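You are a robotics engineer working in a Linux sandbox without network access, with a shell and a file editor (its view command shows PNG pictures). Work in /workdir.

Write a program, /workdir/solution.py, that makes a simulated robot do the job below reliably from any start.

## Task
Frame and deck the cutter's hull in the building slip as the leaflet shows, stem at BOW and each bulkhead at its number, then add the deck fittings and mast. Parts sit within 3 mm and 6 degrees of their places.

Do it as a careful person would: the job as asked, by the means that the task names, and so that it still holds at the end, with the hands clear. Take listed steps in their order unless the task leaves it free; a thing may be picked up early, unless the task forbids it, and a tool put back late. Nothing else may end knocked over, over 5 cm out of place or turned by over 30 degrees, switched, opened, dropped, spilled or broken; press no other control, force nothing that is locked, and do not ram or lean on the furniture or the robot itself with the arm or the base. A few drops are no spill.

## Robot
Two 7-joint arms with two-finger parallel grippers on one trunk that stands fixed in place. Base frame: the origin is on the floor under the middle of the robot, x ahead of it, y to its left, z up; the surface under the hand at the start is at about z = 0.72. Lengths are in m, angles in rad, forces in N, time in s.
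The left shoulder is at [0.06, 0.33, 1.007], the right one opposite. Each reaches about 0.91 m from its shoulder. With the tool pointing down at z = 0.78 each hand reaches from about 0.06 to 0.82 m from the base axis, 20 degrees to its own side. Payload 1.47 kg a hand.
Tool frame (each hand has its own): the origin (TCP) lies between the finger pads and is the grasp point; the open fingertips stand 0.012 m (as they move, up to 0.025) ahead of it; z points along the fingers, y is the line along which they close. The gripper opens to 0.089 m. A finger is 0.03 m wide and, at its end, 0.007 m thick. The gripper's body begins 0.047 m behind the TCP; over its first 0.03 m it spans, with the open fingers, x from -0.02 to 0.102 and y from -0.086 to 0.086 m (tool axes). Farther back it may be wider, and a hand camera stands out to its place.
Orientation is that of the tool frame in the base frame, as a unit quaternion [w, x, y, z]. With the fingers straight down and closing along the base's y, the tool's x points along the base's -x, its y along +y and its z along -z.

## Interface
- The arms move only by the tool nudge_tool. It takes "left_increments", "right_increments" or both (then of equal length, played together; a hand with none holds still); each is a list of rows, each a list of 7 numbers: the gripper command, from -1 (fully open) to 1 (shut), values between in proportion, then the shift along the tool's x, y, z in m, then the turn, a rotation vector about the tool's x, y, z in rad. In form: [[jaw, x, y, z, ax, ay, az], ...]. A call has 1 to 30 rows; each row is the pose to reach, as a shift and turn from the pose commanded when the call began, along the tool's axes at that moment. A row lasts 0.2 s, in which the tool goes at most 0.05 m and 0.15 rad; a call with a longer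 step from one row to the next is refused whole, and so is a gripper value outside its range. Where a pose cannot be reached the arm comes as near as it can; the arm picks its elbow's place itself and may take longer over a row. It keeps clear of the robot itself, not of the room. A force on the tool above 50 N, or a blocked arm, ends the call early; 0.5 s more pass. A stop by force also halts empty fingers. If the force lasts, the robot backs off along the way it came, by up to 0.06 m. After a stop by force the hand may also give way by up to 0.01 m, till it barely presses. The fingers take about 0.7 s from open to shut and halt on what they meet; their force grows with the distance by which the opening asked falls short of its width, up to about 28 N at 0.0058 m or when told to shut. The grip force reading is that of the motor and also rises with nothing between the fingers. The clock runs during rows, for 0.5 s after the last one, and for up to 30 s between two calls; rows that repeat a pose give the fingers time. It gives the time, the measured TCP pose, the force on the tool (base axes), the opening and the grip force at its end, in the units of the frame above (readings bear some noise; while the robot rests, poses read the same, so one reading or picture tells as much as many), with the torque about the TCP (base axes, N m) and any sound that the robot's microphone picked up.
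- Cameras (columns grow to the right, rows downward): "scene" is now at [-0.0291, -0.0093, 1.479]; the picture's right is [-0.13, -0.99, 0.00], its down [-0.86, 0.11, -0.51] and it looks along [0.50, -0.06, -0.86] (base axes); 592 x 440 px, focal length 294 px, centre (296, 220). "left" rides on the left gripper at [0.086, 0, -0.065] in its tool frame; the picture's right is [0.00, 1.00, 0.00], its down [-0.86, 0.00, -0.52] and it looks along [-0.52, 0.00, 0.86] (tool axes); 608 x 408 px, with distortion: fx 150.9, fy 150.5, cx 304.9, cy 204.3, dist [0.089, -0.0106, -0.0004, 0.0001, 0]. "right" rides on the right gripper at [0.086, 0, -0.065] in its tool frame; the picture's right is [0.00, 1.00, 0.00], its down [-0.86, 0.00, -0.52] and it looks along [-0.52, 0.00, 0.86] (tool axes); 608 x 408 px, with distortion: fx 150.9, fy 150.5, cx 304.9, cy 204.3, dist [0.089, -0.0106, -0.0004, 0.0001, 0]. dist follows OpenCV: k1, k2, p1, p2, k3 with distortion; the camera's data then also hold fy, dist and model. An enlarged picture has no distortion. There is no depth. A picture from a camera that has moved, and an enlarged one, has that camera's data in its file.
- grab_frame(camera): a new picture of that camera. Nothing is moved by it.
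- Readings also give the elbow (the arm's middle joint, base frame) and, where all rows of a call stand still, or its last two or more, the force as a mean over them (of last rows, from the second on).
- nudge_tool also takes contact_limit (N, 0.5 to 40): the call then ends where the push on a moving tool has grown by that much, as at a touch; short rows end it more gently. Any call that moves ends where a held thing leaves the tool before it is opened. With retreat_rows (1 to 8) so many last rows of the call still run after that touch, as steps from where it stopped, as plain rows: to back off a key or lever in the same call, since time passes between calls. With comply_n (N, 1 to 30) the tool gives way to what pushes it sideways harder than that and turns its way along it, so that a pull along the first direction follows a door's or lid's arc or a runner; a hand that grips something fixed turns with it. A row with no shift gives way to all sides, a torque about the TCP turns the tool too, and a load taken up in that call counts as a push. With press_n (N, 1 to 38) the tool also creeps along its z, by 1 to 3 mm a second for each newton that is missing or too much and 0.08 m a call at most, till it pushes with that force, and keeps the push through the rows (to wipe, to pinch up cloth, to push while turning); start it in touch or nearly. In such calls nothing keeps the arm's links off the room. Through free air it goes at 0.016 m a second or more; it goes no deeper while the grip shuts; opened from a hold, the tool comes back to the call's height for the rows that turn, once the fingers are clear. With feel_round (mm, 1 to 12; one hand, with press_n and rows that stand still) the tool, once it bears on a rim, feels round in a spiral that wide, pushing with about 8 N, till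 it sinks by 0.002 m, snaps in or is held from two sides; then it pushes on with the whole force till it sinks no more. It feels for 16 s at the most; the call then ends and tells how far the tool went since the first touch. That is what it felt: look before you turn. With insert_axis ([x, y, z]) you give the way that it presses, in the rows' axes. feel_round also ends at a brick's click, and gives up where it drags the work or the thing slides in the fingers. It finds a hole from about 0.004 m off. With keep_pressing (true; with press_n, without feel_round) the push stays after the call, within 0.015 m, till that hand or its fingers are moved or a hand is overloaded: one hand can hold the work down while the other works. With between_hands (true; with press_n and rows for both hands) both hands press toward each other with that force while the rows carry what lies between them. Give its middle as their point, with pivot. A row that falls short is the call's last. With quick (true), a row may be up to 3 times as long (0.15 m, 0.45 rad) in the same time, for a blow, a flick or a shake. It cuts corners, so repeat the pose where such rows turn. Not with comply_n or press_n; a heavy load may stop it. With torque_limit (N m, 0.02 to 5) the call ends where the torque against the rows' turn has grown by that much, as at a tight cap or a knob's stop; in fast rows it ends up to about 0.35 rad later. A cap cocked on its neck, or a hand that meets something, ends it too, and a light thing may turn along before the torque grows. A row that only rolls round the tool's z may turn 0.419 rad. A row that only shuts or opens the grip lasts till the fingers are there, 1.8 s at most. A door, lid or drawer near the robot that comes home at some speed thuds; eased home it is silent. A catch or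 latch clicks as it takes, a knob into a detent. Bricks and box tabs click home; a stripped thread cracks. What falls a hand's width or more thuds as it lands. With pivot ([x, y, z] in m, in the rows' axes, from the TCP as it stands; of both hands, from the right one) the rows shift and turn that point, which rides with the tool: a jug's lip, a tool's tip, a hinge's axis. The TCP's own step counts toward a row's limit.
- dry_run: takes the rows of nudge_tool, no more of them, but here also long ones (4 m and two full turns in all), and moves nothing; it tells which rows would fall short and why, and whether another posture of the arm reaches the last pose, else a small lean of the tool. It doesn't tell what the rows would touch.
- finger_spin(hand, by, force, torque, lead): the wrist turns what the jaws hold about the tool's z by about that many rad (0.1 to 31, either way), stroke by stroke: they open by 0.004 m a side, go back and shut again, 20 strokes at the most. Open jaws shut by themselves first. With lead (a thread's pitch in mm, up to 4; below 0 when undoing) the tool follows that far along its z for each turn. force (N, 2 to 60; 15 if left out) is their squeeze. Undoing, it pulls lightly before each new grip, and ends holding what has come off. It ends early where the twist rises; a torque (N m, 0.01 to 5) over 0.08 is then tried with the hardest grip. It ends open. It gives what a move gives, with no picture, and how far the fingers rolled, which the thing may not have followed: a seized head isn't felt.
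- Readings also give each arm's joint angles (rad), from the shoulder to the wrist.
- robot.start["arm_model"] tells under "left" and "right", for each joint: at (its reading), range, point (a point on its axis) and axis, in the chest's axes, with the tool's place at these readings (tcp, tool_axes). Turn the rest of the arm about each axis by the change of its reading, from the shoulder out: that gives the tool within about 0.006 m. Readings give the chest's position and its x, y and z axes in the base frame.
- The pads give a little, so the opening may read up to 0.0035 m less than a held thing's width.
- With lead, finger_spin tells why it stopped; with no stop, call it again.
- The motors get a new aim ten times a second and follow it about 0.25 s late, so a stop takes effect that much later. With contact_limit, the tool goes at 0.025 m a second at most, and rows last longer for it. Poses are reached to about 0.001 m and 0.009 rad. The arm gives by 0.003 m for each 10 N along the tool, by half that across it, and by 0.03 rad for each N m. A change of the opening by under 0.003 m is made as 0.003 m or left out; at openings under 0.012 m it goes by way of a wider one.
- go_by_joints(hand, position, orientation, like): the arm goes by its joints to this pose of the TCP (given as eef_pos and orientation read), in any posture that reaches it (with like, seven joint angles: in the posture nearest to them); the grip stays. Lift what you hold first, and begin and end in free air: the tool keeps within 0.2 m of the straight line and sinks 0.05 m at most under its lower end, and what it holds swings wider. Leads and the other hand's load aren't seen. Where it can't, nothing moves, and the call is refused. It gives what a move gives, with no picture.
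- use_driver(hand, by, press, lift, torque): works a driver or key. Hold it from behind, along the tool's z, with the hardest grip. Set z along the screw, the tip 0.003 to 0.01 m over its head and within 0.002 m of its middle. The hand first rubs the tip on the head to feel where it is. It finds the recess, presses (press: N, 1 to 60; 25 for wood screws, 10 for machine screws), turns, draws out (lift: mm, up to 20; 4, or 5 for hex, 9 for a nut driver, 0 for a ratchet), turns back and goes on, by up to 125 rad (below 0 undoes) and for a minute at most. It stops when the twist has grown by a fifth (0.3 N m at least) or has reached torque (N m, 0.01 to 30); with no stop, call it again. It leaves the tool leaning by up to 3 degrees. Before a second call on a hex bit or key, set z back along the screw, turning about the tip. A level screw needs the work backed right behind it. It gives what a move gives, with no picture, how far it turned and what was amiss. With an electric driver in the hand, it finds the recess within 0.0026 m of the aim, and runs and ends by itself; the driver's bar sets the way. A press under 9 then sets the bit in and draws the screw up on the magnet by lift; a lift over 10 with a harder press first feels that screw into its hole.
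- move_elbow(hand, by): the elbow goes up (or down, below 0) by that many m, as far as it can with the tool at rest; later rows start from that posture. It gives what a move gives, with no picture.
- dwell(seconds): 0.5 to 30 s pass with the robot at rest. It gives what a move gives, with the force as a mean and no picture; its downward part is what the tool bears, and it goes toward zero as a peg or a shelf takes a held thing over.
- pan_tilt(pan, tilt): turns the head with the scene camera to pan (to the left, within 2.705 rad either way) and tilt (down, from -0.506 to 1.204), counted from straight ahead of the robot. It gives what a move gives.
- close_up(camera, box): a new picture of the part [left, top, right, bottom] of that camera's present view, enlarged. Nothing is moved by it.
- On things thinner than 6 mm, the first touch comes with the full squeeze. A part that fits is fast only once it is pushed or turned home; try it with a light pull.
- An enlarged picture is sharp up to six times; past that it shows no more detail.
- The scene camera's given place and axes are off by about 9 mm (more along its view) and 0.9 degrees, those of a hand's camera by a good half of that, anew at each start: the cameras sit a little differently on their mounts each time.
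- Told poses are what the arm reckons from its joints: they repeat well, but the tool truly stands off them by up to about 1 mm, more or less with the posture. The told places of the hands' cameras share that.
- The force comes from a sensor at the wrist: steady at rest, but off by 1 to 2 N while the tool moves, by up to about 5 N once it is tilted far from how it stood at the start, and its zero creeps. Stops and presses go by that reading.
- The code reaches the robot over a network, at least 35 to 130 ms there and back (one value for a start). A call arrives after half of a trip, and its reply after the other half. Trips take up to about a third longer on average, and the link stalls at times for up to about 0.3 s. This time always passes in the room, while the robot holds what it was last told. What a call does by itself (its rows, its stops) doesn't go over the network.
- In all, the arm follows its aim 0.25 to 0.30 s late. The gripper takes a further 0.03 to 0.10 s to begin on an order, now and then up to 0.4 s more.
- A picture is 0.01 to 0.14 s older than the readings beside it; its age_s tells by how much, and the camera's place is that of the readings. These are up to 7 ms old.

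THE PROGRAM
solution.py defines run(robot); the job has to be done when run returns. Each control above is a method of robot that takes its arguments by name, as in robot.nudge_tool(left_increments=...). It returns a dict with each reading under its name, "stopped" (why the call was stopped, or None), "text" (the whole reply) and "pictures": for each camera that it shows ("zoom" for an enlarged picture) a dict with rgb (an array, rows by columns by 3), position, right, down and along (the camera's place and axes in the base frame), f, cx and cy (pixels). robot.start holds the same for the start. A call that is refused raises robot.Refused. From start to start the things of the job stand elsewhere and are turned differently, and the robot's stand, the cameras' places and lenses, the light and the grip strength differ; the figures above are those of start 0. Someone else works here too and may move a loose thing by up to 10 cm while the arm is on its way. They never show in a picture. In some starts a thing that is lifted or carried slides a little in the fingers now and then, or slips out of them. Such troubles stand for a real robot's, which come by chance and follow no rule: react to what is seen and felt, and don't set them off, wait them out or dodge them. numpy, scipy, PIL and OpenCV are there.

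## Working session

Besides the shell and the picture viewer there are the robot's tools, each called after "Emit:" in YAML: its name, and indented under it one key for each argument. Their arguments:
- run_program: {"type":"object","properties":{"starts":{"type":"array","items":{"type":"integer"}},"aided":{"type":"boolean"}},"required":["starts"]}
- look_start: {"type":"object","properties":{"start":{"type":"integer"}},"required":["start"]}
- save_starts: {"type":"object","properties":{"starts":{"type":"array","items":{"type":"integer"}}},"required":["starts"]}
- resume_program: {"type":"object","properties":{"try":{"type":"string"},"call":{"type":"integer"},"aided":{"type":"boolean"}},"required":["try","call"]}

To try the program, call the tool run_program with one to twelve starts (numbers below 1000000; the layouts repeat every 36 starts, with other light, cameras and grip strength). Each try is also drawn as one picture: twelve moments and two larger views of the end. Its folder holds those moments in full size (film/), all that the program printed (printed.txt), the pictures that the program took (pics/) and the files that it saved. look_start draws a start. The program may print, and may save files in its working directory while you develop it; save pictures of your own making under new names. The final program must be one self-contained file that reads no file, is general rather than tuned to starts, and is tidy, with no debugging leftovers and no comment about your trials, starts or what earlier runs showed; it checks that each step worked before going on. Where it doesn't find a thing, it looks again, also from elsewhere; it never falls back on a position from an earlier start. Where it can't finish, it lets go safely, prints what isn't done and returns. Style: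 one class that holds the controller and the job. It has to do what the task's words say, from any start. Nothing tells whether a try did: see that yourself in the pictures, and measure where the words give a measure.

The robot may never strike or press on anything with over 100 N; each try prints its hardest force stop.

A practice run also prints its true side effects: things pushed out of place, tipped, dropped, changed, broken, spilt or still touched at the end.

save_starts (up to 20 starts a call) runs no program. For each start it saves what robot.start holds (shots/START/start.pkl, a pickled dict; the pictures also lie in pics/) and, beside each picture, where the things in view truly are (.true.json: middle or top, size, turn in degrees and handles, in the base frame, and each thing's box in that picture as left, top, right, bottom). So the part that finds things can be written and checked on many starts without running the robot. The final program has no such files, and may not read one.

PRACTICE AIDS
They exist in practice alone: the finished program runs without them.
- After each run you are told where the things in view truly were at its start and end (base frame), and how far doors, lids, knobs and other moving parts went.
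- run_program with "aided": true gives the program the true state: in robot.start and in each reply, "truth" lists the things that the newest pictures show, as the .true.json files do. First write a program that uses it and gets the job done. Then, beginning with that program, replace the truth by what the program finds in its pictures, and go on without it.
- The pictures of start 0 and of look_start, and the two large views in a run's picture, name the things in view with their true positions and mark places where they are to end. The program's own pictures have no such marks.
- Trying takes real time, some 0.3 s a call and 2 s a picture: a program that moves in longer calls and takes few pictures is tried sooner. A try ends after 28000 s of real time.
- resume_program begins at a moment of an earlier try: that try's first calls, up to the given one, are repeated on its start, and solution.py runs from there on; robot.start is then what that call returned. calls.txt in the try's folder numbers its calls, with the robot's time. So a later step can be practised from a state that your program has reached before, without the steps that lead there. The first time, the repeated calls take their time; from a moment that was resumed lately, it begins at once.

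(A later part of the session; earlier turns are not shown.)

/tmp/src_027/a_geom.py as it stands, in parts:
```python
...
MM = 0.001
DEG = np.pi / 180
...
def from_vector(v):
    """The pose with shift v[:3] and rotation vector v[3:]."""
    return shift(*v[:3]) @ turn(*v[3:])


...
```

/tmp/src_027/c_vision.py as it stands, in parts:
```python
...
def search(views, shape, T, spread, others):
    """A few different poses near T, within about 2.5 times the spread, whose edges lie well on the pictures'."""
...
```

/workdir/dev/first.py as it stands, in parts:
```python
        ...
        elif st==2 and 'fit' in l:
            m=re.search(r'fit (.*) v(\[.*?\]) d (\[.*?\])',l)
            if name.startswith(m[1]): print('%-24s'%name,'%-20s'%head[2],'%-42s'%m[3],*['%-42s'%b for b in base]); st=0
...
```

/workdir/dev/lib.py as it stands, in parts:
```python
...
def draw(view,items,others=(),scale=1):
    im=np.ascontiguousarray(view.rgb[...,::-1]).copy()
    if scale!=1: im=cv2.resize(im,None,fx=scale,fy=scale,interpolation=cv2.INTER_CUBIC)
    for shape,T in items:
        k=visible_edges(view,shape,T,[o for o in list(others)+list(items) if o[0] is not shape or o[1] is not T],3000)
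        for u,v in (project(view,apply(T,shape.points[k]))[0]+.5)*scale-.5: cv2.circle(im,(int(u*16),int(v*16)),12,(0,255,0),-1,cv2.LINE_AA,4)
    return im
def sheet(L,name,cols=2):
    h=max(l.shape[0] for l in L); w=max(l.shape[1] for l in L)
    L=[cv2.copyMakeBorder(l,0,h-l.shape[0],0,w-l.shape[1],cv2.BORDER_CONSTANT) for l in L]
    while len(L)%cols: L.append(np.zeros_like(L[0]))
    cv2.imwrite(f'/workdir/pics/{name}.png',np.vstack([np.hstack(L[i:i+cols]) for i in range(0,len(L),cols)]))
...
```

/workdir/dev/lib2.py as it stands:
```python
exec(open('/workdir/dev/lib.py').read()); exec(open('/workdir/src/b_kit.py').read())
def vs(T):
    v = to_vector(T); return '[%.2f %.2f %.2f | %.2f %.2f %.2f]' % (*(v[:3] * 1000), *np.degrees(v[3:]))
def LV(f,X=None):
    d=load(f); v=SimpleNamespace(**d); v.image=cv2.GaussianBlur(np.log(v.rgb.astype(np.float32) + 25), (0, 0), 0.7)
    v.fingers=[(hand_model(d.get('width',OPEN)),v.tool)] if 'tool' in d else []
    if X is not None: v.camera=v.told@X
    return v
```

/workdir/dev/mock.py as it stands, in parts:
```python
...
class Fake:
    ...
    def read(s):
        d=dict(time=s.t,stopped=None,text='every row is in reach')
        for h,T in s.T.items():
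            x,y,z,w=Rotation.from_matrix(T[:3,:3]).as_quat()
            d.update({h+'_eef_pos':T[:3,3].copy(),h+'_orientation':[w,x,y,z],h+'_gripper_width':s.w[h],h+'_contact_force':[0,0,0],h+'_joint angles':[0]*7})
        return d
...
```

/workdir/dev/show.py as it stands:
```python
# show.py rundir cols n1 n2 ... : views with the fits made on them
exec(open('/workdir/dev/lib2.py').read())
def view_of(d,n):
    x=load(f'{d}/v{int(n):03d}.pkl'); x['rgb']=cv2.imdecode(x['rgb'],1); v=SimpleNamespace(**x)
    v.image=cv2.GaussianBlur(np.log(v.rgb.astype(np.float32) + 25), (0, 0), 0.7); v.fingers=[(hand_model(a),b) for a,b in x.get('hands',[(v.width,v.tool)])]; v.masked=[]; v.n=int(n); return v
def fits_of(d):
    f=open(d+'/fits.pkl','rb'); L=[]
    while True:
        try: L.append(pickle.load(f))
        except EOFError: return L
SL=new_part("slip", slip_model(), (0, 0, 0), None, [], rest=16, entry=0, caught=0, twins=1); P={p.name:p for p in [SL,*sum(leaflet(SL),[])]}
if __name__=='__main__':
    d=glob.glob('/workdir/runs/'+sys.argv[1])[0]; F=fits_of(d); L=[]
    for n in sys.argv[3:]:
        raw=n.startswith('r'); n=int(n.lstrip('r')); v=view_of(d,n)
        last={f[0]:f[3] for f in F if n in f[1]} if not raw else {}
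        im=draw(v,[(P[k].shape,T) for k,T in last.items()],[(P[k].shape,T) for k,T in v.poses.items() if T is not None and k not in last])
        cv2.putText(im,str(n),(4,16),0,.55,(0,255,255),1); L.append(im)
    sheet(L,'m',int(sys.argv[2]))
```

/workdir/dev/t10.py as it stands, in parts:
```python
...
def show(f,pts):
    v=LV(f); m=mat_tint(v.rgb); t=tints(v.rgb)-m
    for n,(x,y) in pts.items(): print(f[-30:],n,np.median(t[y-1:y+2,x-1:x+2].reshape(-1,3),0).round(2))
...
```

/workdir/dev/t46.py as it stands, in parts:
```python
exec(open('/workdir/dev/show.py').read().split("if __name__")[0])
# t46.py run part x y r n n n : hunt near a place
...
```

```bash
cd /workdir; for s in 1 2 10 11 13 14 6; do echo "== $s"; grep -E "DROP|NOPLAN|DRAG|LOST" runs/027_start$s/log.txt | awk '{ $2=""; print }' | grep -B12 LOST | grep -E "NOPLAN|DRAG|LOST" | cut -c1-110 | head -40; done | head -150
```

```text
== 1
287  NOPLAN bulkhead 1 [97.66 -128.35 1.79 | 4.11 79.93 -43.17]
294  DRAG bulkhead 1 [ -0.1 -29.9523 0.2756] lean 0 cpu 2
314  NOPLAN bulkhead 1 [114.82 -124.90 -0.19 | 4.79 82.71 -40.17]
321  DRAG bulkhead 1 [ 7.3 -28.5 -0.3] lean 0 cpu 2
342  NOPLAN bulkhead 1 [129.36 -118.19 -12.93 | 21.37 87.67 -21.85]
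349  DRAG bulkhead 1 [ 6.7567 -5.6497 1.3052] lean 15 cpu 3
369  NOPLAN bulkhead 1 [134.43 -111.50 -13.67 | 21.10 88.06 -22.02]
376  DRAG bulkhead 1 [ 3.2131 -5.2485 1.8014] lean 0 cpu 4
395  NOPLAN bulkhead 1 [139.89 -108.87 -13.05 | 21.38 87.94 -21.76]
402  DRAG bulkhead 1 [ 4.2548 -3.8153 1.2799] lean 15 cpu 4
402  LOST bulkhead 1
530  NOPLAN bulkhead 3 [16.02 -82.91 -4.14 | 70.37 -79.92 56.88]
537  DRAG bulkhead 3 [ 8.0983 -28.2579 1.6382] lean 0 cpu 3
559  NOPLAN bulkhead 3 [16.01 -82.94 -4.17 | 70.36 -80.15 56.95]
567  DRAG bulkhead 3 [ 8.5064 -28.4061 1.5363] lean 0 cpu 3
585  NOPLAN bulkhead 3 [16.70 -82.87 -4.61 | 70.34 -79.82 57.23]
592  DRAG bulkhead 3 [ 5.0829 15.954 1.6599] lean 0 cpu 3
615  NOPLAN bulkhead 3 [16.57 -82.79 -4.68 | 70.39 -79.70 57.35]
622  DRAG bulkhead 3 [ 4.0786 11.0878 1.6235] lean 1 cpu 3
643  NOPLAN bulkhead 3 [16.82 -82.66 -4.38 | 70.88 -80.01 57.31]
650  DRAG bulkhead 3 [0.4564 0.6741 1.859 ] lean 0 cpu 3
650  LOST bulkhead 3
686  NOPLAN bulkhead 4 [-84.04 -127.38 0.23 | 19.67 86.56 1.35]
696  DRAG bulkhead 4 [-57.8 -15.4 0.4] lean 0 cpu 3
717  NOPLAN bulkhead 4 [-78.91 -142.69 -5.85 | 15.96 88.02 -3.96]
724  DRAG bulkhead 4 [-29.7248 -0.2936 -0.0749] lean 0 cpu 5
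986  NOPLAN bulkhead 6 [-107.69 -142.76 -6.21 | 34.36 89.19 -20.25]
994  DRAG bulkhead 6 [-63.7649 -63.865 0.1425] lean 0 cpu 5
1319  LOST bulkhead 7
1365  NOPLAN bulkhead 8 [-63.28 -123.82 -13.39 | 78.83 -90.67 51.66]
1377  DRAG bulkhead 8 [ -6.8677 -28.3908 0.4625] lean 15 cpu 2
1398  NOPLAN bulkhead 8 [-55.19 -123.70 -13.13 | 76.54 -90.41 51.67]
1410  DRAG bulkhead 8 [ -0.3537 -29.9538 0.5039] lean 0 cpu 2
1432  NOPLAN bulkhead 8 [-34.25 -120.82 -13.51 | 76.74 -90.03 51.99]
1439  DRAG bulkhead 8 [30.5735 0.3878 -0.1109] lean 45 cpu 16
1460  NOPLAN bulkhead 8 [-33.87 -107.41 -13.18 | 74.98 -85.81 55.57]
1467  DRAG bulkhead 8 [-24.1604 14.9243 2.1822] lean 45 cpu 18
1489  NOPLAN bulkhead 8 [-41.88 -134.40 -3.47 | 66.78 -73.41 65.31]
1502  DRAG bulkhead 8 [-13.6509 -25.3985 1.5349] lean 30 cpu 174
1502  LOST bulkhead 8
== 2
234  NOPLAN bulkhead 1 [10.96 -47.01 2.70 | 30.39 88.24 -23.70]
242  DRAG bulkhead 1 [-29.2535 -0.4001 0.0238] lean 0 cpu 3
261  NOPLAN bulkhead 1 [11.03 -47.13 2.50 | 30.22 88.53 -23.83]
269  DRAG bulkhead 1 [-30.5001 0.0543 -0.1367] lean 0 cpu 3
287  NOPLAN bulkhead 1 [11.06 -47.43 2.18 | 29.93 88.06 -23.90]
294  DRAG bulkhead 1 [-29.8822 0.2253 0.0747] lean 0 cpu 3
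316  NOPLAN bulkhead 1 [11.23 -47.60 2.05 | 30.10 88.24 -23.88]
325  DRAG bulkhead 1 [-30.1001 -0.245 -0.4369] lean 0 cpu 3
348  NOPLAN bulkhead 1 [10.94 -47.96 1.82 | 30.01 88.11 -23.94]
355  DRAG bulkhead 1 [-30.3 -0.2 -0.1] lean 0 cpu 3
355  LOST bulkhead 1
398  NOPLAN bulkhead 2 [-285.48 106.02 -13.48 | -77.87 63.52 77.78]
411  DRAG bulkhead 2 [-30.9636 1.8096 1.4454] lean 0 cpu 19
436  NOPLAN bulkhead 2 [-282.47 97.53 -12.97 | -73.91 66.08 73.91]
443  DRAG bulkhead 2 [-0.4121 22.4865 1.4118] lean 0 cpu 41
464  NOPLAN bulkhead 2 [-281.67 98.28 -13.30 | -73.53 66.41 73.52]
476  DRAG bulkhead 2 [ 42.43 -24.3813 1.4632] lean 0 cpu 3
573  LOST bulkhead 2
894  LOST bulkhead 5
943  NOPLAN bulkhead 6 [-183.59 -84.26 -13.56 | 90.20 -84.24 58.21]
954  DRAG bulkhead 6 [ 0.9 80.1 0.4] lean 0 cpu 2
977  NOPLAN bulkhead 6 [-186.20 -86.94 -7.92 | 77.70 -85.58 65.24]
984  DRAG bulkhead 6 [ 5.9453 10.9954 2.6497] lean 1 cpu 2
1004  NOPLAN bulkhead 6 [-189.04 -83.68 -13.51 | 88.26 -85.26 57.25]
1014  DRAG bulkhead 6 [-0.2314 8.7838 1.1647] lean 0 cpu 2
1034  NOPLAN bulkhead 6 [-189.38 -82.62 -13.49 | 88.48 -85.09 57.50]
1043  DRAG bulkhead 6 [ 0.8 69.6 -0.1] lean 0 cpu 2
1071  NOPLAN bulkhead 6 [-190.58 -85.32 -8.50 | 77.96 -85.42 64.96]
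1078  DRAG bulkhead 6 [15.0817 58.4316 -0.1899] lean 0 cpu 3
1078  LOST bulkhead 6
1504  LOST transom
== 10
414  NOPLAN bulkhead 2 [-284.32 103.50 -12.98 | -77.81 63.28 77.78]
425  DRAG bulkhead 2 [-28.0947 0.1812 1.4813] lean 0 cpu 27
450  NOPLAN bulkhead 2 [-282.46 96.92 -12.89 | -74.26 65.93 73.96]
464  DRAG bulkhead 2 [ 43.6232 -25.5419 1.2999] lean 0 cpu 3
556  NOPLAN bulkhead 2 [-285.60 18.78 32.54 | 18.16 53.50 -165.16]
563  DRAG bulkhead 2 [-43. -42.5 -0.4] lean 0 cpu 4
581  NOPLAN bulkhead 2 [-274.47 11.71 30.40 | -0.83 67.60 -165.10]
590  DRAG bulkhead 2 [-76.8783 -20.4196 0.1898] lean 0 cpu 3
590  LOST bulkhead 2
629  NOPLAN bulkhead 3 [-85.94 -107.83 2.26 | 30.12 71.62 -50.91]
640  DRAG bulkhead 3 [29.4256 7.787 -0.2001] lean 0 cpu 2
659  NOPLAN bulkhead 3 [-86.18 -103.28 0.37 | 31.59 73.07 -50.43]
666  DRAG bulkhead 3 [ 21.5272 -20.9728 -0.2695] lean 0 cpu 3
693  NOPLAN bulkhead 3 [-87.04 -101.98 -0.03 | 32.64 73.30 -51.09]
703  DRAG bulkhead 3 [ 14.9 -25.7 -0.5] lean 0 cpu 3
725  NOPLAN bulkhead 3 [-83.74 -100.25 -1.01 | 32.97 74.40 -51.82]
734  DRAG bulkhead 3 [13.2937 0.0745 0.9182] lean 0 cpu 11
754  NOPLAN bulkhead 3 [-91.02 -94.41 -2.68 | 37.54 75.98 -54.83]
761  DRAG bulkhead 3 [29. 7.7 -0.3] lean 0 cpu 11
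761  LOST bulkhead 3
973  NOPLAN bulkhead 6 [-84.10 -105.85 0.24 | 41.31 77.09 -54.99]
987  DRAG bulkhead 6 [-12.7719 47.4569 1.9394] lean 0 cpu 6
1011  NOPLAN bulkhead 6 [-122.05 -117.76 -1.99 | 43.63 77.99 -49.61]
1020  DRAG bulkhead 6 [ 0.8213 -28.7629 0.9473] lean 0 cpu 83
1043  NOPLAN bulkhead 6 [-97.24 -117.47 -1.10 | 42.43 75.65 -51.80]
1050  DRAG bulkhead 6 [ -5.9709 -28.4264 1.5672] lean 0 cpu 53
1074  NOPLAN bulkhead 6 [-69.83 -124.41 -2.86 | 47.56 80.61 -47.91]
1081  DRAG bulkhead 6 [-90.399 -0.6507 -0.4418] lean 15 cpu 10
1106  NOPLAN bulkhead 6 [-71.93 -153.19 -6.20 | 46.12 84.88 -40.94]
1113  DRAG bulkhead 6 [-60.4 -0.7 -0.3] lean 0 cpu 5
1113  LOST bulkhead 6
1552  LOST bulkhead 7
1907  LOST bulkhead 8
2378  LOST bulkhead 9
2685  LOST transom
3714  LOST fore deck
4660  LOST skylight
== 11
551  NOPLAN bulkhead 6 [-285.44 -46.46 1.72 | -43.21 85.18 67.90]
564  DRAG bulkhead 6 [-52.771 -29.6781 -0.6113] lean 0 cpu 3
588  NOPLAN bulkhead 6 [-280.00 -47.71 -6.13 | -49.64 82.46 60.80]
598  DRAG bulkhead 6 [ 7.7 -29. 0.1] lean 0 cpu 3
622  NOPLAN bulkhead 6 [-279.46 -47.93 -5.73 | -49.67 81.98 60.84]
635  DRAG bulkhead 6 [ 6.7 -29.4 0.2] lean 0 cpu 3
664  NOPLAN bulkhead 6 [-279.22 -47.85 -6.16 | -49.90 82.18 60.97]
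677  DRAG bulkhead 6 [ 7.6817 -28.4564 0.4001] lean 0 cpu 3
703  NOPLAN bulkhead 6 [-279.13 -47.77 -5.69 | -49.78 82.08 61.14]
713  DRAG bulkhead 6 [ 6.8 -29.3 0.7] lean 0 cpu 3
713  LOST bulkhead 6
1124  NOPLAN port stringer [-33.33 -74.97 -5.87 | -1.64 0.21 -1.64]
1131  DRAG port stringer [14.8 57.9 -0. ] lean 30 cpu 15
1157  NOPLAN port stringer [-58.98 -58.54 -5.94 | -1.26 0.38 -1.97]
1164  DRAG port stringer [-7.5 29.2 0.3] lean 30 cpu 16
1187  NOPLAN port stringer [-60.14 -55.75 -5.65 | -1.39 0.22 -2.25]
1195  DRAG port stringer [-10.4 38.5 -0.5] lean 45 cpu 18
1218  NOPLAN port stringer [-60.03 -53.47 -5.88 | -0.63 0.23 -2.04]
1228  DRAG port stringer [-16.3527 25.7413 -0.6857] lean 45 cpu 19
1256  NOPLAN port stringer [-61.93 -53.09 -13.09 | -88.83 1.53 -1.39]
1266  DRAG port stringer [-7.3223 27.9687 1.4371] lean 45 cpu 10
1266  LOST port stringer
== 13
248  NOPLAN bulkhead 1 [154.93 -98.02 -12.34 | 29.05 86.16 -29.47]
258  DRAG bulkhead 1 [ 9.9601 -37.777 1.507 ] lean 0 cpu 18
281  NOPLAN bulkhead 1 [181.71 -90.37 -12.38 | 30.12 85.87 -30.44]
293  DRAG bulkhead 1 [ 0.6032 28.3867 1.6817] lean 0 cpu 22
314  NOPLAN bulkhead 1 [155.21 -89.96 -12.59 | 30.20 85.84 -30.80]
324  DRAG bulkhead 1 [ 0.4431 -28.5476 1.54 ] lean 0 cpu 23
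343  NOPLAN bulkhead 1 [180.17 -88.94 -12.52 | 30.21 85.87 -30.47]
353  DRAG bulkhead 1 [ 0.1786 28.5811 1.6264] lean 0 cpu 24
353  LOST bulkhead 1
649  NOPLAN bulkhead 5 [-136.44 163.84 -20.52 | -73.89 81.37 57.11]
657  DRAG bulkhead 5 [ 0.6369 149.0904 1.1661] lean 0 cpu 3
2460  LOST windlass
2752  NOPLAN mast [193.82 62.27 -9.53 | -123.66 8.19 123.07]
2760  DRAG mast [ 0.849 -113.463 -0.3064] lean 15 cpu 5
2783  NOPLAN mast [204.82 61.88 -10.46 | -123.37 8.21 123.30]
```

```bash
cd /workdir; sed -n '/^ 2[6-9][0-9] /,/^ 330 /p' runs/027_start1/log.txt | grep -vE "^ *[0-9]+ +[0-9.]+ +fit" | cut -c1-200 | head -40; echo; grep -E "make_out bulkhead (1|3|8)" runs/027_start1/log.txt | cut -c1-150 | head -40
```

```text
 261  558.1    creep left 1.32 F [-0.9 -0.4  0. ] w 15.6
 262  559.4    seized bulkhead 1 right w 5.3 F [-0.7  0.6  2.3]
 263  562.5    creep left 0.44 F [-0.9 -0.2  0. ] w 5.3
 264  566.3 DROP bulkhead 1 13/19 [115.81 -7.76 166.99 | -0.09 0.23 9.91]
 265  567.6 !! Setback: the bulkhead 1 slipped from the fingers.
 265  567.6 ===== bulkhead 1 [ 0.1 -0.6 -0.4  2.3 -0.2  1.4 -0.2] [-1.8  0.4  1.9  2.3 -0.5  1.   0.3]
 275  582.0 make_out bulkhead 1 v[57, 58, 59] [322.57 -290.16 750.39 | 51.15 -58.66 35.85] tilt 76 sh 0.91/0.85 n 347 col 0.64 cpu 6
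 284  605.0 make_out bulkhead 1 v[60, 61, 62] [321.27 -289.75 747.05 | 52.89 -58.68 32.28] tilt 78 sh 0.95/0.87 n 603 col 0.78 cpu 8
 284  605.0 found bulkhead 1 [321.27 -289.75 747.05 | 72.46 65.32 -114.33]
 287  623.4 NOPLAN bulkhead 1 [97.66 -128.35 1.79 | 4.11 79.93 -43.17]
 291  638.0    creep left 0.27 F [-0.7 -0.2  0. ] w 0.0
 293  641.3    creep left 0.32 F [-0.8 -0.3  0. ] w 0.0
 294  644.0 DRAG bulkhead 1 [ -0.1    -29.9523   0.2756] lean 0 cpu 2
 294  644.0 ===== bulkhead 1 [ 0.1 -0.6 -0.4  2.3 -0.2  1.4 -0.2] [-0.3 -0.6  0.4  2.9  0.3  0.8 -0.1]
 303  657.3 make_out bulkhead 1 v[63, 64, 65] [325.70 -307.19 747.52 | 72.40 66.54 -112.54] tilt 79 sh 0.90/0.84 n 388 col 0.63 cpu 9
 314  685.3 make_out bulkhead 1 v[66, 67, 68] [324.71 -306.91 745.08 | 74.75 66.52 -110.17] tilt 81 sh 0.88/0.80 n 583 col 0.79 cpu 9
 314  685.3 found bulkhead 1 [324.71 -306.91 745.07 | 74.76 66.53 -110.17]
 314  685.3 NOPLAN bulkhead 1 [114.82 -124.90 -0.19 | 4.79 82.71 -40.17]
 318  709.3    creep left 0.20 F [-0.7 -0.2  0. ] w 0.0
 320  712.6    creep left 0.73 F [-0.8  0.  -0.4] w 0.0
 321  715.3 DRAG bulkhead 1 [  7.3 -28.5  -0.3] lean 0 cpu 2
 321  715.3 ===== bulkhead 1 [ 0.1 -0.6 -0.4  2.3 -0.2  1.4 -0.2] [-0.4 -0.5  0.5  2.9  0.3  0.8 -0.2]
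 331  729.7 make_out bulkhead 1 v[69, 70, 71] [331.41 -321.70 735.12 | 46.75 -79.34 50.65] tilt 88 sh 0.98/0.97 n 399 col 0.62 cpu 9
 342  758.2 make_out bulkhead 1 v[72, 73, 74] [331.44 -321.44 732.36 | 88.61 53.79 -89.49] tilt 90 sh 0.74/0.53 n 688 col 0.73 cpu 9
 342  758.2 found bulkhead 1 [331.42 -321.45 732.33 | 88.60 53.83 -89.53]
 342  758.2 NOPLAN bulkhead 1 [129.36 -118.19 -12.93 | 21.37 87.67 -21.85]
 346  780.8    STOP right stopped in row 22 (right hand): the force on the tool changed by as much as F [-0.9 -0.3  1.4] w 0.0
 346  780.8    creep left 4.21 F [-0.9 -0.3  1.4] w 0.0
 348  783.3    STOP right stopped in row 4 (right hand): the force on the tool changed by as much as  F [-1.  -0.2  3.3] w 0.0
 348  783.3    creep left 31.34 F [-1.  -0.2  3.3] w 0.0
 349  786.2 DRAG bulkhead 1 [ 6.7567 -5.6497  1.3052] lean 15 cpu 3
 349  786.2 ===== bulkhead 1 [ 0.1 -0.6 -0.4  2.3 -0.2  1.4 -0.2] [-0.3 -0.4  0.6  2.8 -0.1  0.8 -1.3]
 360  804.0 make_out bulkhead 1 v[75, 76, 77] [338.26 -326.23 735.03 | 46.41 -78.71 50.92] tilt 87 sh 0.94/0.93 n 393 col 0.64 cpu 9
 369  830.2 make_out bulkhead 1 v[78, 79, 80] [338.09 -326.53 731.58 | 48.87 -79.73 48.23] tilt 90 sh 0.84/0.77 n 678 col 0.74 cpu 9
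 369  830.2 found bulkhead 1 [338.10 -326.52 731.59 | 88.72 54.38 -89.53]
 369  830.2 NOPLAN bulkhead 1 [134.43 -111.50 -13.67 | 21.10 88.06 -22.02]
 373  854.8    STOP right stopped in row 22 (right hand): the force on the tool changed by as much as F [-0.9 -0.3 -0.6] w 0.0
 373  854.8    creep left 3.97 F [-0.9 -0.3 -0.6] w 0.0
 375  857.3    STOP right stopped in row 4 (right hand): the force on the tool changed by as much as  F [-1.2 -0.2  3.3] w 0.0
 375  857.3    creep left 43.93 F [-1.2 -0.2  3.3] w 0.0

 275  582.0 make_out bulkhead 1 v[57, 58, 59] [322.57 -290.16 750.39 | 51.15 -58.66 35.85] tilt 76 sh 0.91/0.85 n 347 col 0.64 cpu 6
 284  605.0 make_out bulkhead 1 v[60, 61, 62] [321.27 -289.75 747.05 | 52.89 -58.68 32.28] tilt 78 sh 0.95/0.87 n 603 col 0.78 cpu 8
 303  657.3 make_out bulkhead 1 v[63, 64, 65] [325.70 -307.19 747.52 | 72.40 66.54 -112.54] tilt 79 sh 0.90/0.84 n 388 col 0.63 cpu 9
 314  685.3 make_out bulkhead 1 v[66, 67, 68] [324.71 -306.91 745.08 | 74.75 66.52 -110.17] tilt 81 sh 0.88/0.80 n 583 col 0.79 cpu 9
 331  729.7 make_out bulkhead 1 v[69, 70, 71] [331.41 -321.70 735.12 | 46.75 -79.34 50.65] tilt 88 sh 0.98/0.97 n 399 col 0.62 cpu 9
 342  758.2 make_out bulkhead 1 v[72, 73, 74] [331.44 -321.44 732.36 | 88.61 53.79 -89.49] tilt 90 sh 0.74/0.53 n 688 col 0.73 cpu 9
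 360  804.0 make_out bulkhead 1 v[75, 76, 77] [338.26 -326.23 735.03 | 46.41 -78.71 50.92] tilt 87 sh 0.94/0.93 n 393 col 0.64 cpu 9
 369  830.2 make_out bulkhead 1 v[78, 79, 80] [338.09 -326.53 731.58 | 48.87 -79.73 48.23] tilt 90 sh 0.84/0.77 n 678 col 0.74 cpu 9
 386  875.4 make_out bulkhead 1 v[81, 82, 83] [340.87 -331.67 734.46 | 86.53 51.19 -89.23] tilt 87 sh 0.93/0.93 n 414 col 0.61 cpu 9
 395  901.2 make_out bulkhead 1 v[84, 85, 86] [340.73 -331.99 732.21 | 48.60 -79.88 48.51] tilt 90 sh 0.84/0.79 n 691 col 0.74 cpu 10
 520 1149.5 make_out bulkhead 3 v[105, 106, 107] [366.29 -208.60 743.28 | -5.76 -91.49 -8.51] tilt 92 sh 0.87/0.85 n 360 col 0.80 cpu 8
 530 1175.3 make_out bulkhead 3 v[108, 109, 110] [366.77 -208.14 741.12 | -132.67 8.48 110.85] tilt 100 sh 0.90/0.86 n 870 col 0.82 cpu 11
 548 1223.7 make_out bulkhead 3 v[111, 112, 113] [366.33 -208.64 742.49 | -6.80 -98.45 -6.94] tilt 99 sh 0.94/0.90 n 458 col 0.71 cpu 6
 559 1248.6 make_out bulkhead 3 v[114, 115, 116] [366.74 -208.13 741.09 | -6.54 -100.16 -7.74] tilt 100 sh 0.86/0.81 n 872 col 0.82 cpu 8
 576 1292.4 make_out bulkhead 3 v[117, 118, 119] [366.68 -208.99 743.16 | -6.78 -98.77 -6.79] tilt 99 sh 0.95/0.88 n 428 col 0.71 cpu 5
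 585 1314.3 make_out bulkhead 3 v[120, 121, 122] [366.80 -208.82 740.67 | -6.34 -99.80 -7.62] tilt 100 sh 0.90/0.85 n 869 col 0.83 cpu 7
 603 1357.1 make_out bulkhead 3 v[123, 124, 125] [366.59 -209.19 742.07 | -5.97 -100.00 -7.41] tilt 100 sh 0.96/0.92 n 411 col 0.72 cpu 5
 615 1382.4 make_out bulkhead 3 v[126, 127, 128] [366.89 -208.69 740.58 | -6.22 -99.79 -7.52] tilt 100 sh 0.88/0.85 n 858 col 0.83 cpu 7
 633 1425.4 make_out bulkhead 3 v[129, 130, 131] [366.90 -208.81 742.76 | -5.78 -101.15 -7.43] tilt 101 sh 0.94/0.91 n 409 col 0.72 cpu 6
 643 1449.5 make_out bulkhead 3 v[132, 133, 134] [367.02 -208.93 740.89 | -133.30 8.11 110.92] tilt 100 sh 0.85/0.82 n 875 col 0.82 cpu 9
1355 2910.5 make_out bulkhead 8 v[253, 254, 255] [326.33 -128.45 733.62 | -8.15 -112.11 -5.48] tilt 112 sh 0.81/0.80 n 643 col 0.85 cpu 8
1365 2936.0 make_out bulkhead 8 v[256, 257, 258] [325.91 -128.81 731.87 | -7.94 -113.07 -5.52] tilt 113 sh 0.87/0.83 n 830 col 0.86 cpu 8
1389 3000.9 make_out bulkhead 8 v[259, 260, 261] [326.04 -137.16 733.30 | -8.53 -110.34 -7.09] tilt 111 sh 0.90/0.86 n 387 col 0.74 cpu 6
1398 3023.4 make_out bulkhead 8 v[262, 263, 264] [326.03 -136.90 732.13 | -9.30 -111.52 -6.48] tilt 112 sh 0.88/0.82 n 812 col 0.86 cpu 8
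1423 3088.8 make_out bulkhead 8 v[265, 266, 267] [328.60 -158.03 733.28 | -8.72 -110.15 -6.77] tilt 110 sh 0.90/0.83 n 395 col 0.75 cpu 5
1432 3110.8 make_out bulkhead 8 v[268, 269, 270] [328.90 -157.84 731.75 | -144.17 11.53 97.95] tilt 112 sh 0.88/0.79 n 796 col 0.84 cpu 7
1451 3177.0 make_out bulkhead 8 v[271, 272, 273] [342.56 -158.26 733.64 | -139.79 8.90 104.58] tilt 106 sh 0.91/0.81 n 387 col 0.71 cpu 6
1460 3199.6 make_out bulkhead 8 v[274, 275, 276] [342.30 -158.23 732.08 | -140.78 9.53 104.25] tilt 107 sh 0.87/0.81 n 759 col 0.84 cpu 9
1477 3265.8 make_out bulkhead 8 v[277, 278, 279] [315.52 -150.05 743.93 | -3.10 -92.92 -4.18] tilt 93 sh 0.98/0.96 n 343 col 0.70 cpu 7
1489 3292.5 make_out bulkhead 8 v[280, 281, 282] [315.32 -150.21 741.80 | -4.37 -91.86 -3.28] tilt 92 sh 0.86/0.84 n 598 col 0.83 cpu 7
```

```bash
cd /workdir; OMP_NUM_THREADS=1 python3 dev/show.py 027_start1 3 58 61 73 106 109 110 254 257 269
```

```text
(no output)
```

View /workdir/pics/m.png

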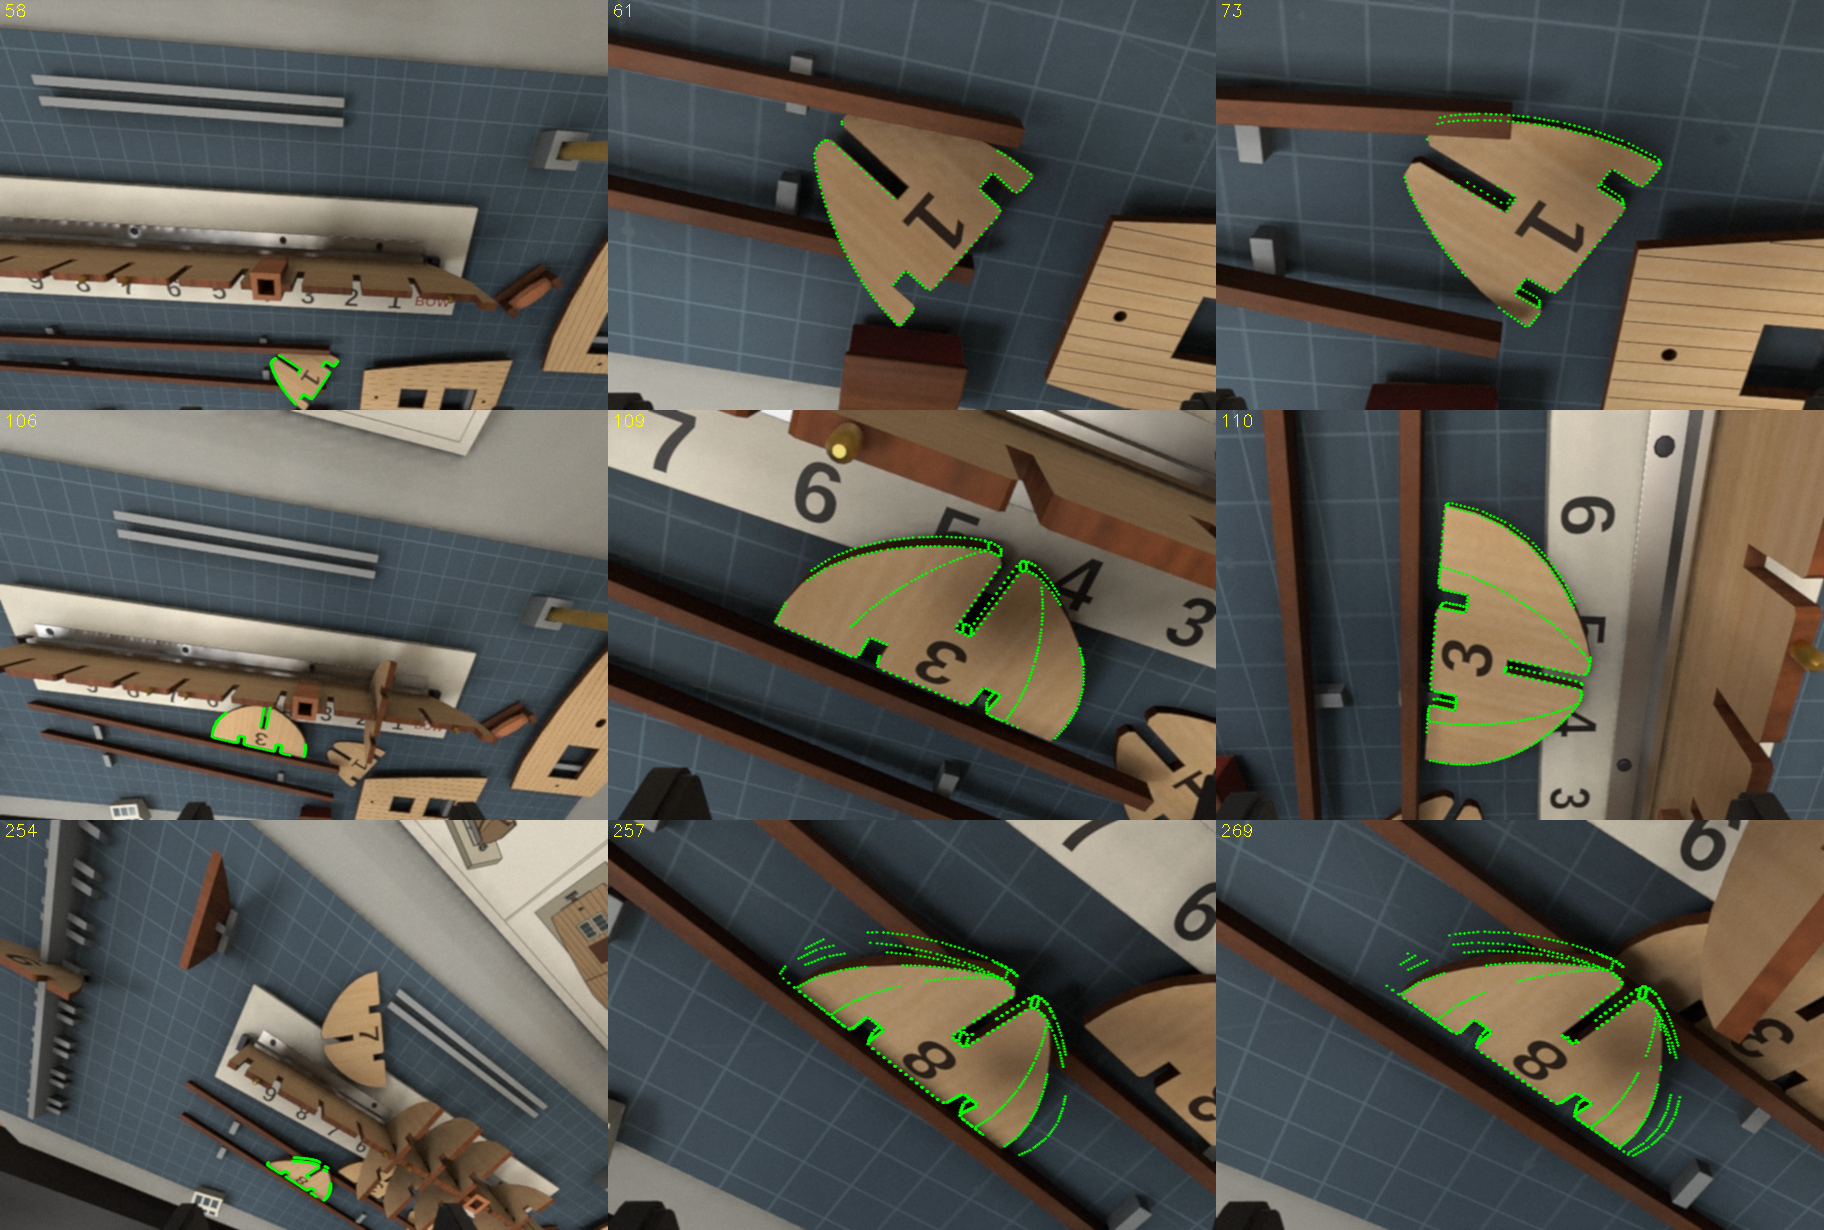

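```bash
cd /workdir; cat > dev/t50.py <<'E'
# last pictures of each lost part
import re,sys,glob,subprocess
exec(open('/workdir/dev/show.py').read().split("if __name__")[0])
L=[]
for spec in sys.argv[2:]:
    run,name=spec.split(':')[:2]; which=int(spec.split(':')[2]) if spec.count(':')>1 else 0
    d='/workdir/runs/'+run; lines=open(d+'/log.txt').read().split('\n'); name=name.replace('b','bulkhead ') if re.fullmatch(r'b\d',name) else name
    idx=[i for i,l in enumerate(lines) if ' found '+name in l and i>0 and 'make_out '+name in lines[i-1]]
    i=idx[which]; ns=eval(re.search(r'v(\[.*?\])',lines[i-1]).group(1)); v=view_of(d,ns[1])
    p=[float(x) for x in re.search(r'\[(.*?)\]',lines[i]).group(1).replace('|','').split()]; T=from_vector(np.r_[np.array(p[:3])*MM,np.array(p[3:])*DEG])
    nm=[k for k in P if k.startswith(name)][0]
    im=draw(v,[(P[nm].shape,T)],[]); cv2.putText(im,spec+' v%d'%ns[1],(4,16),0,.55,(0,255,255),1); L.append(im)
sheet(L,'m',int(sys.argv[1]))
E
OMP_NUM_THREADS=1 python3 dev/t50.py 3 027_start2:b1 027_start2:b2 027_start2:b6 027_start10:b3 027_start10:b6 027_start11:b6 027_start11:port 027_start13:b1 027_start14:b2 027_start14:transom 027_start6:b8 027_start13:mast:-1
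```

```text
Traceback (most recent call last):
  File "/workdir/dev/t50.py", line 9, in <module>
    i=idx[which]; ns=eval(re.search(r'v(\[.*?\])',lines[i-1]).group(1)); v=view_of(d,ns[1])
      ~~~^^^^^^^
IndexError: list index out of range
```

View /workdir/pics/m.png

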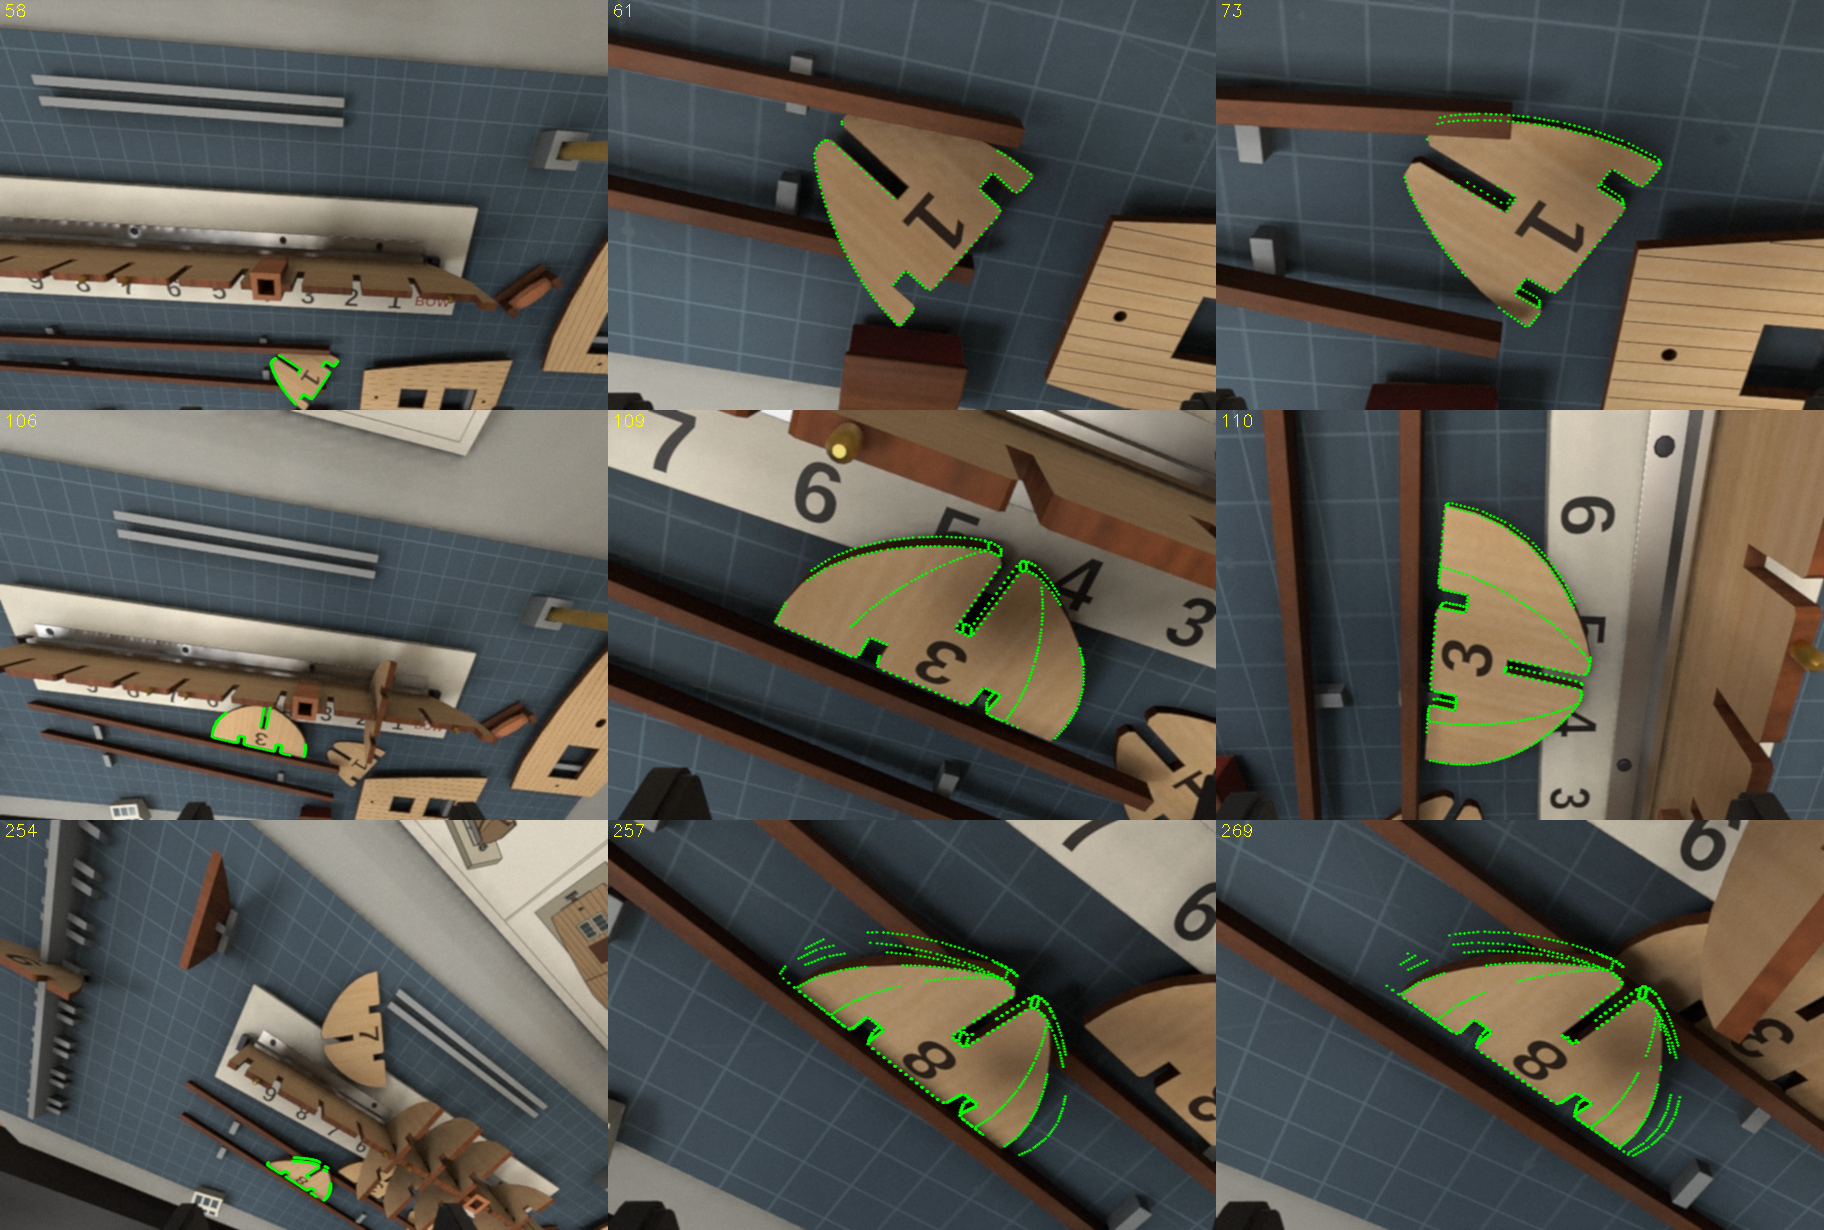

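```bash
cd /workdir; python3 - <<'E'
s=open('dev/t50.py').read()
s=s.replace("""idx=[i for i,l in enumerate(lines) if ' found '+name in l and i>0 and 'make_out '+name in lines[i-1]]
    i=idx[which]; ns=eval(re.search(r'v(\\[.*?\\])',lines[i-1]).group(1))""","""idx=[i for i,l in enumerate(lines) if ' found '+name in l and any('make_out '+name in x for x in lines[max(0,i-8):i])]
    i=idx[which]; ns=eval(re.search(r'v(\\[.*?\\])',[x for x in lines[i-8:i] if 'make_out' in x][-1]).group(1))""")
open('dev/t50.py','w').write(s)
E
OMP_NUM_THREADS=1 python3 dev/t50.py 3 027_start2:b1 027_start2:b2 027_start2:b6 027_start10:b3 027_start10:b6 027_start11:b6 027_start11:port 027_start13:b1 027_start14:b2 027_start14:transom 027_start6:b8 027_start13:mast:-1 && echo ok
```

```text
ok
```

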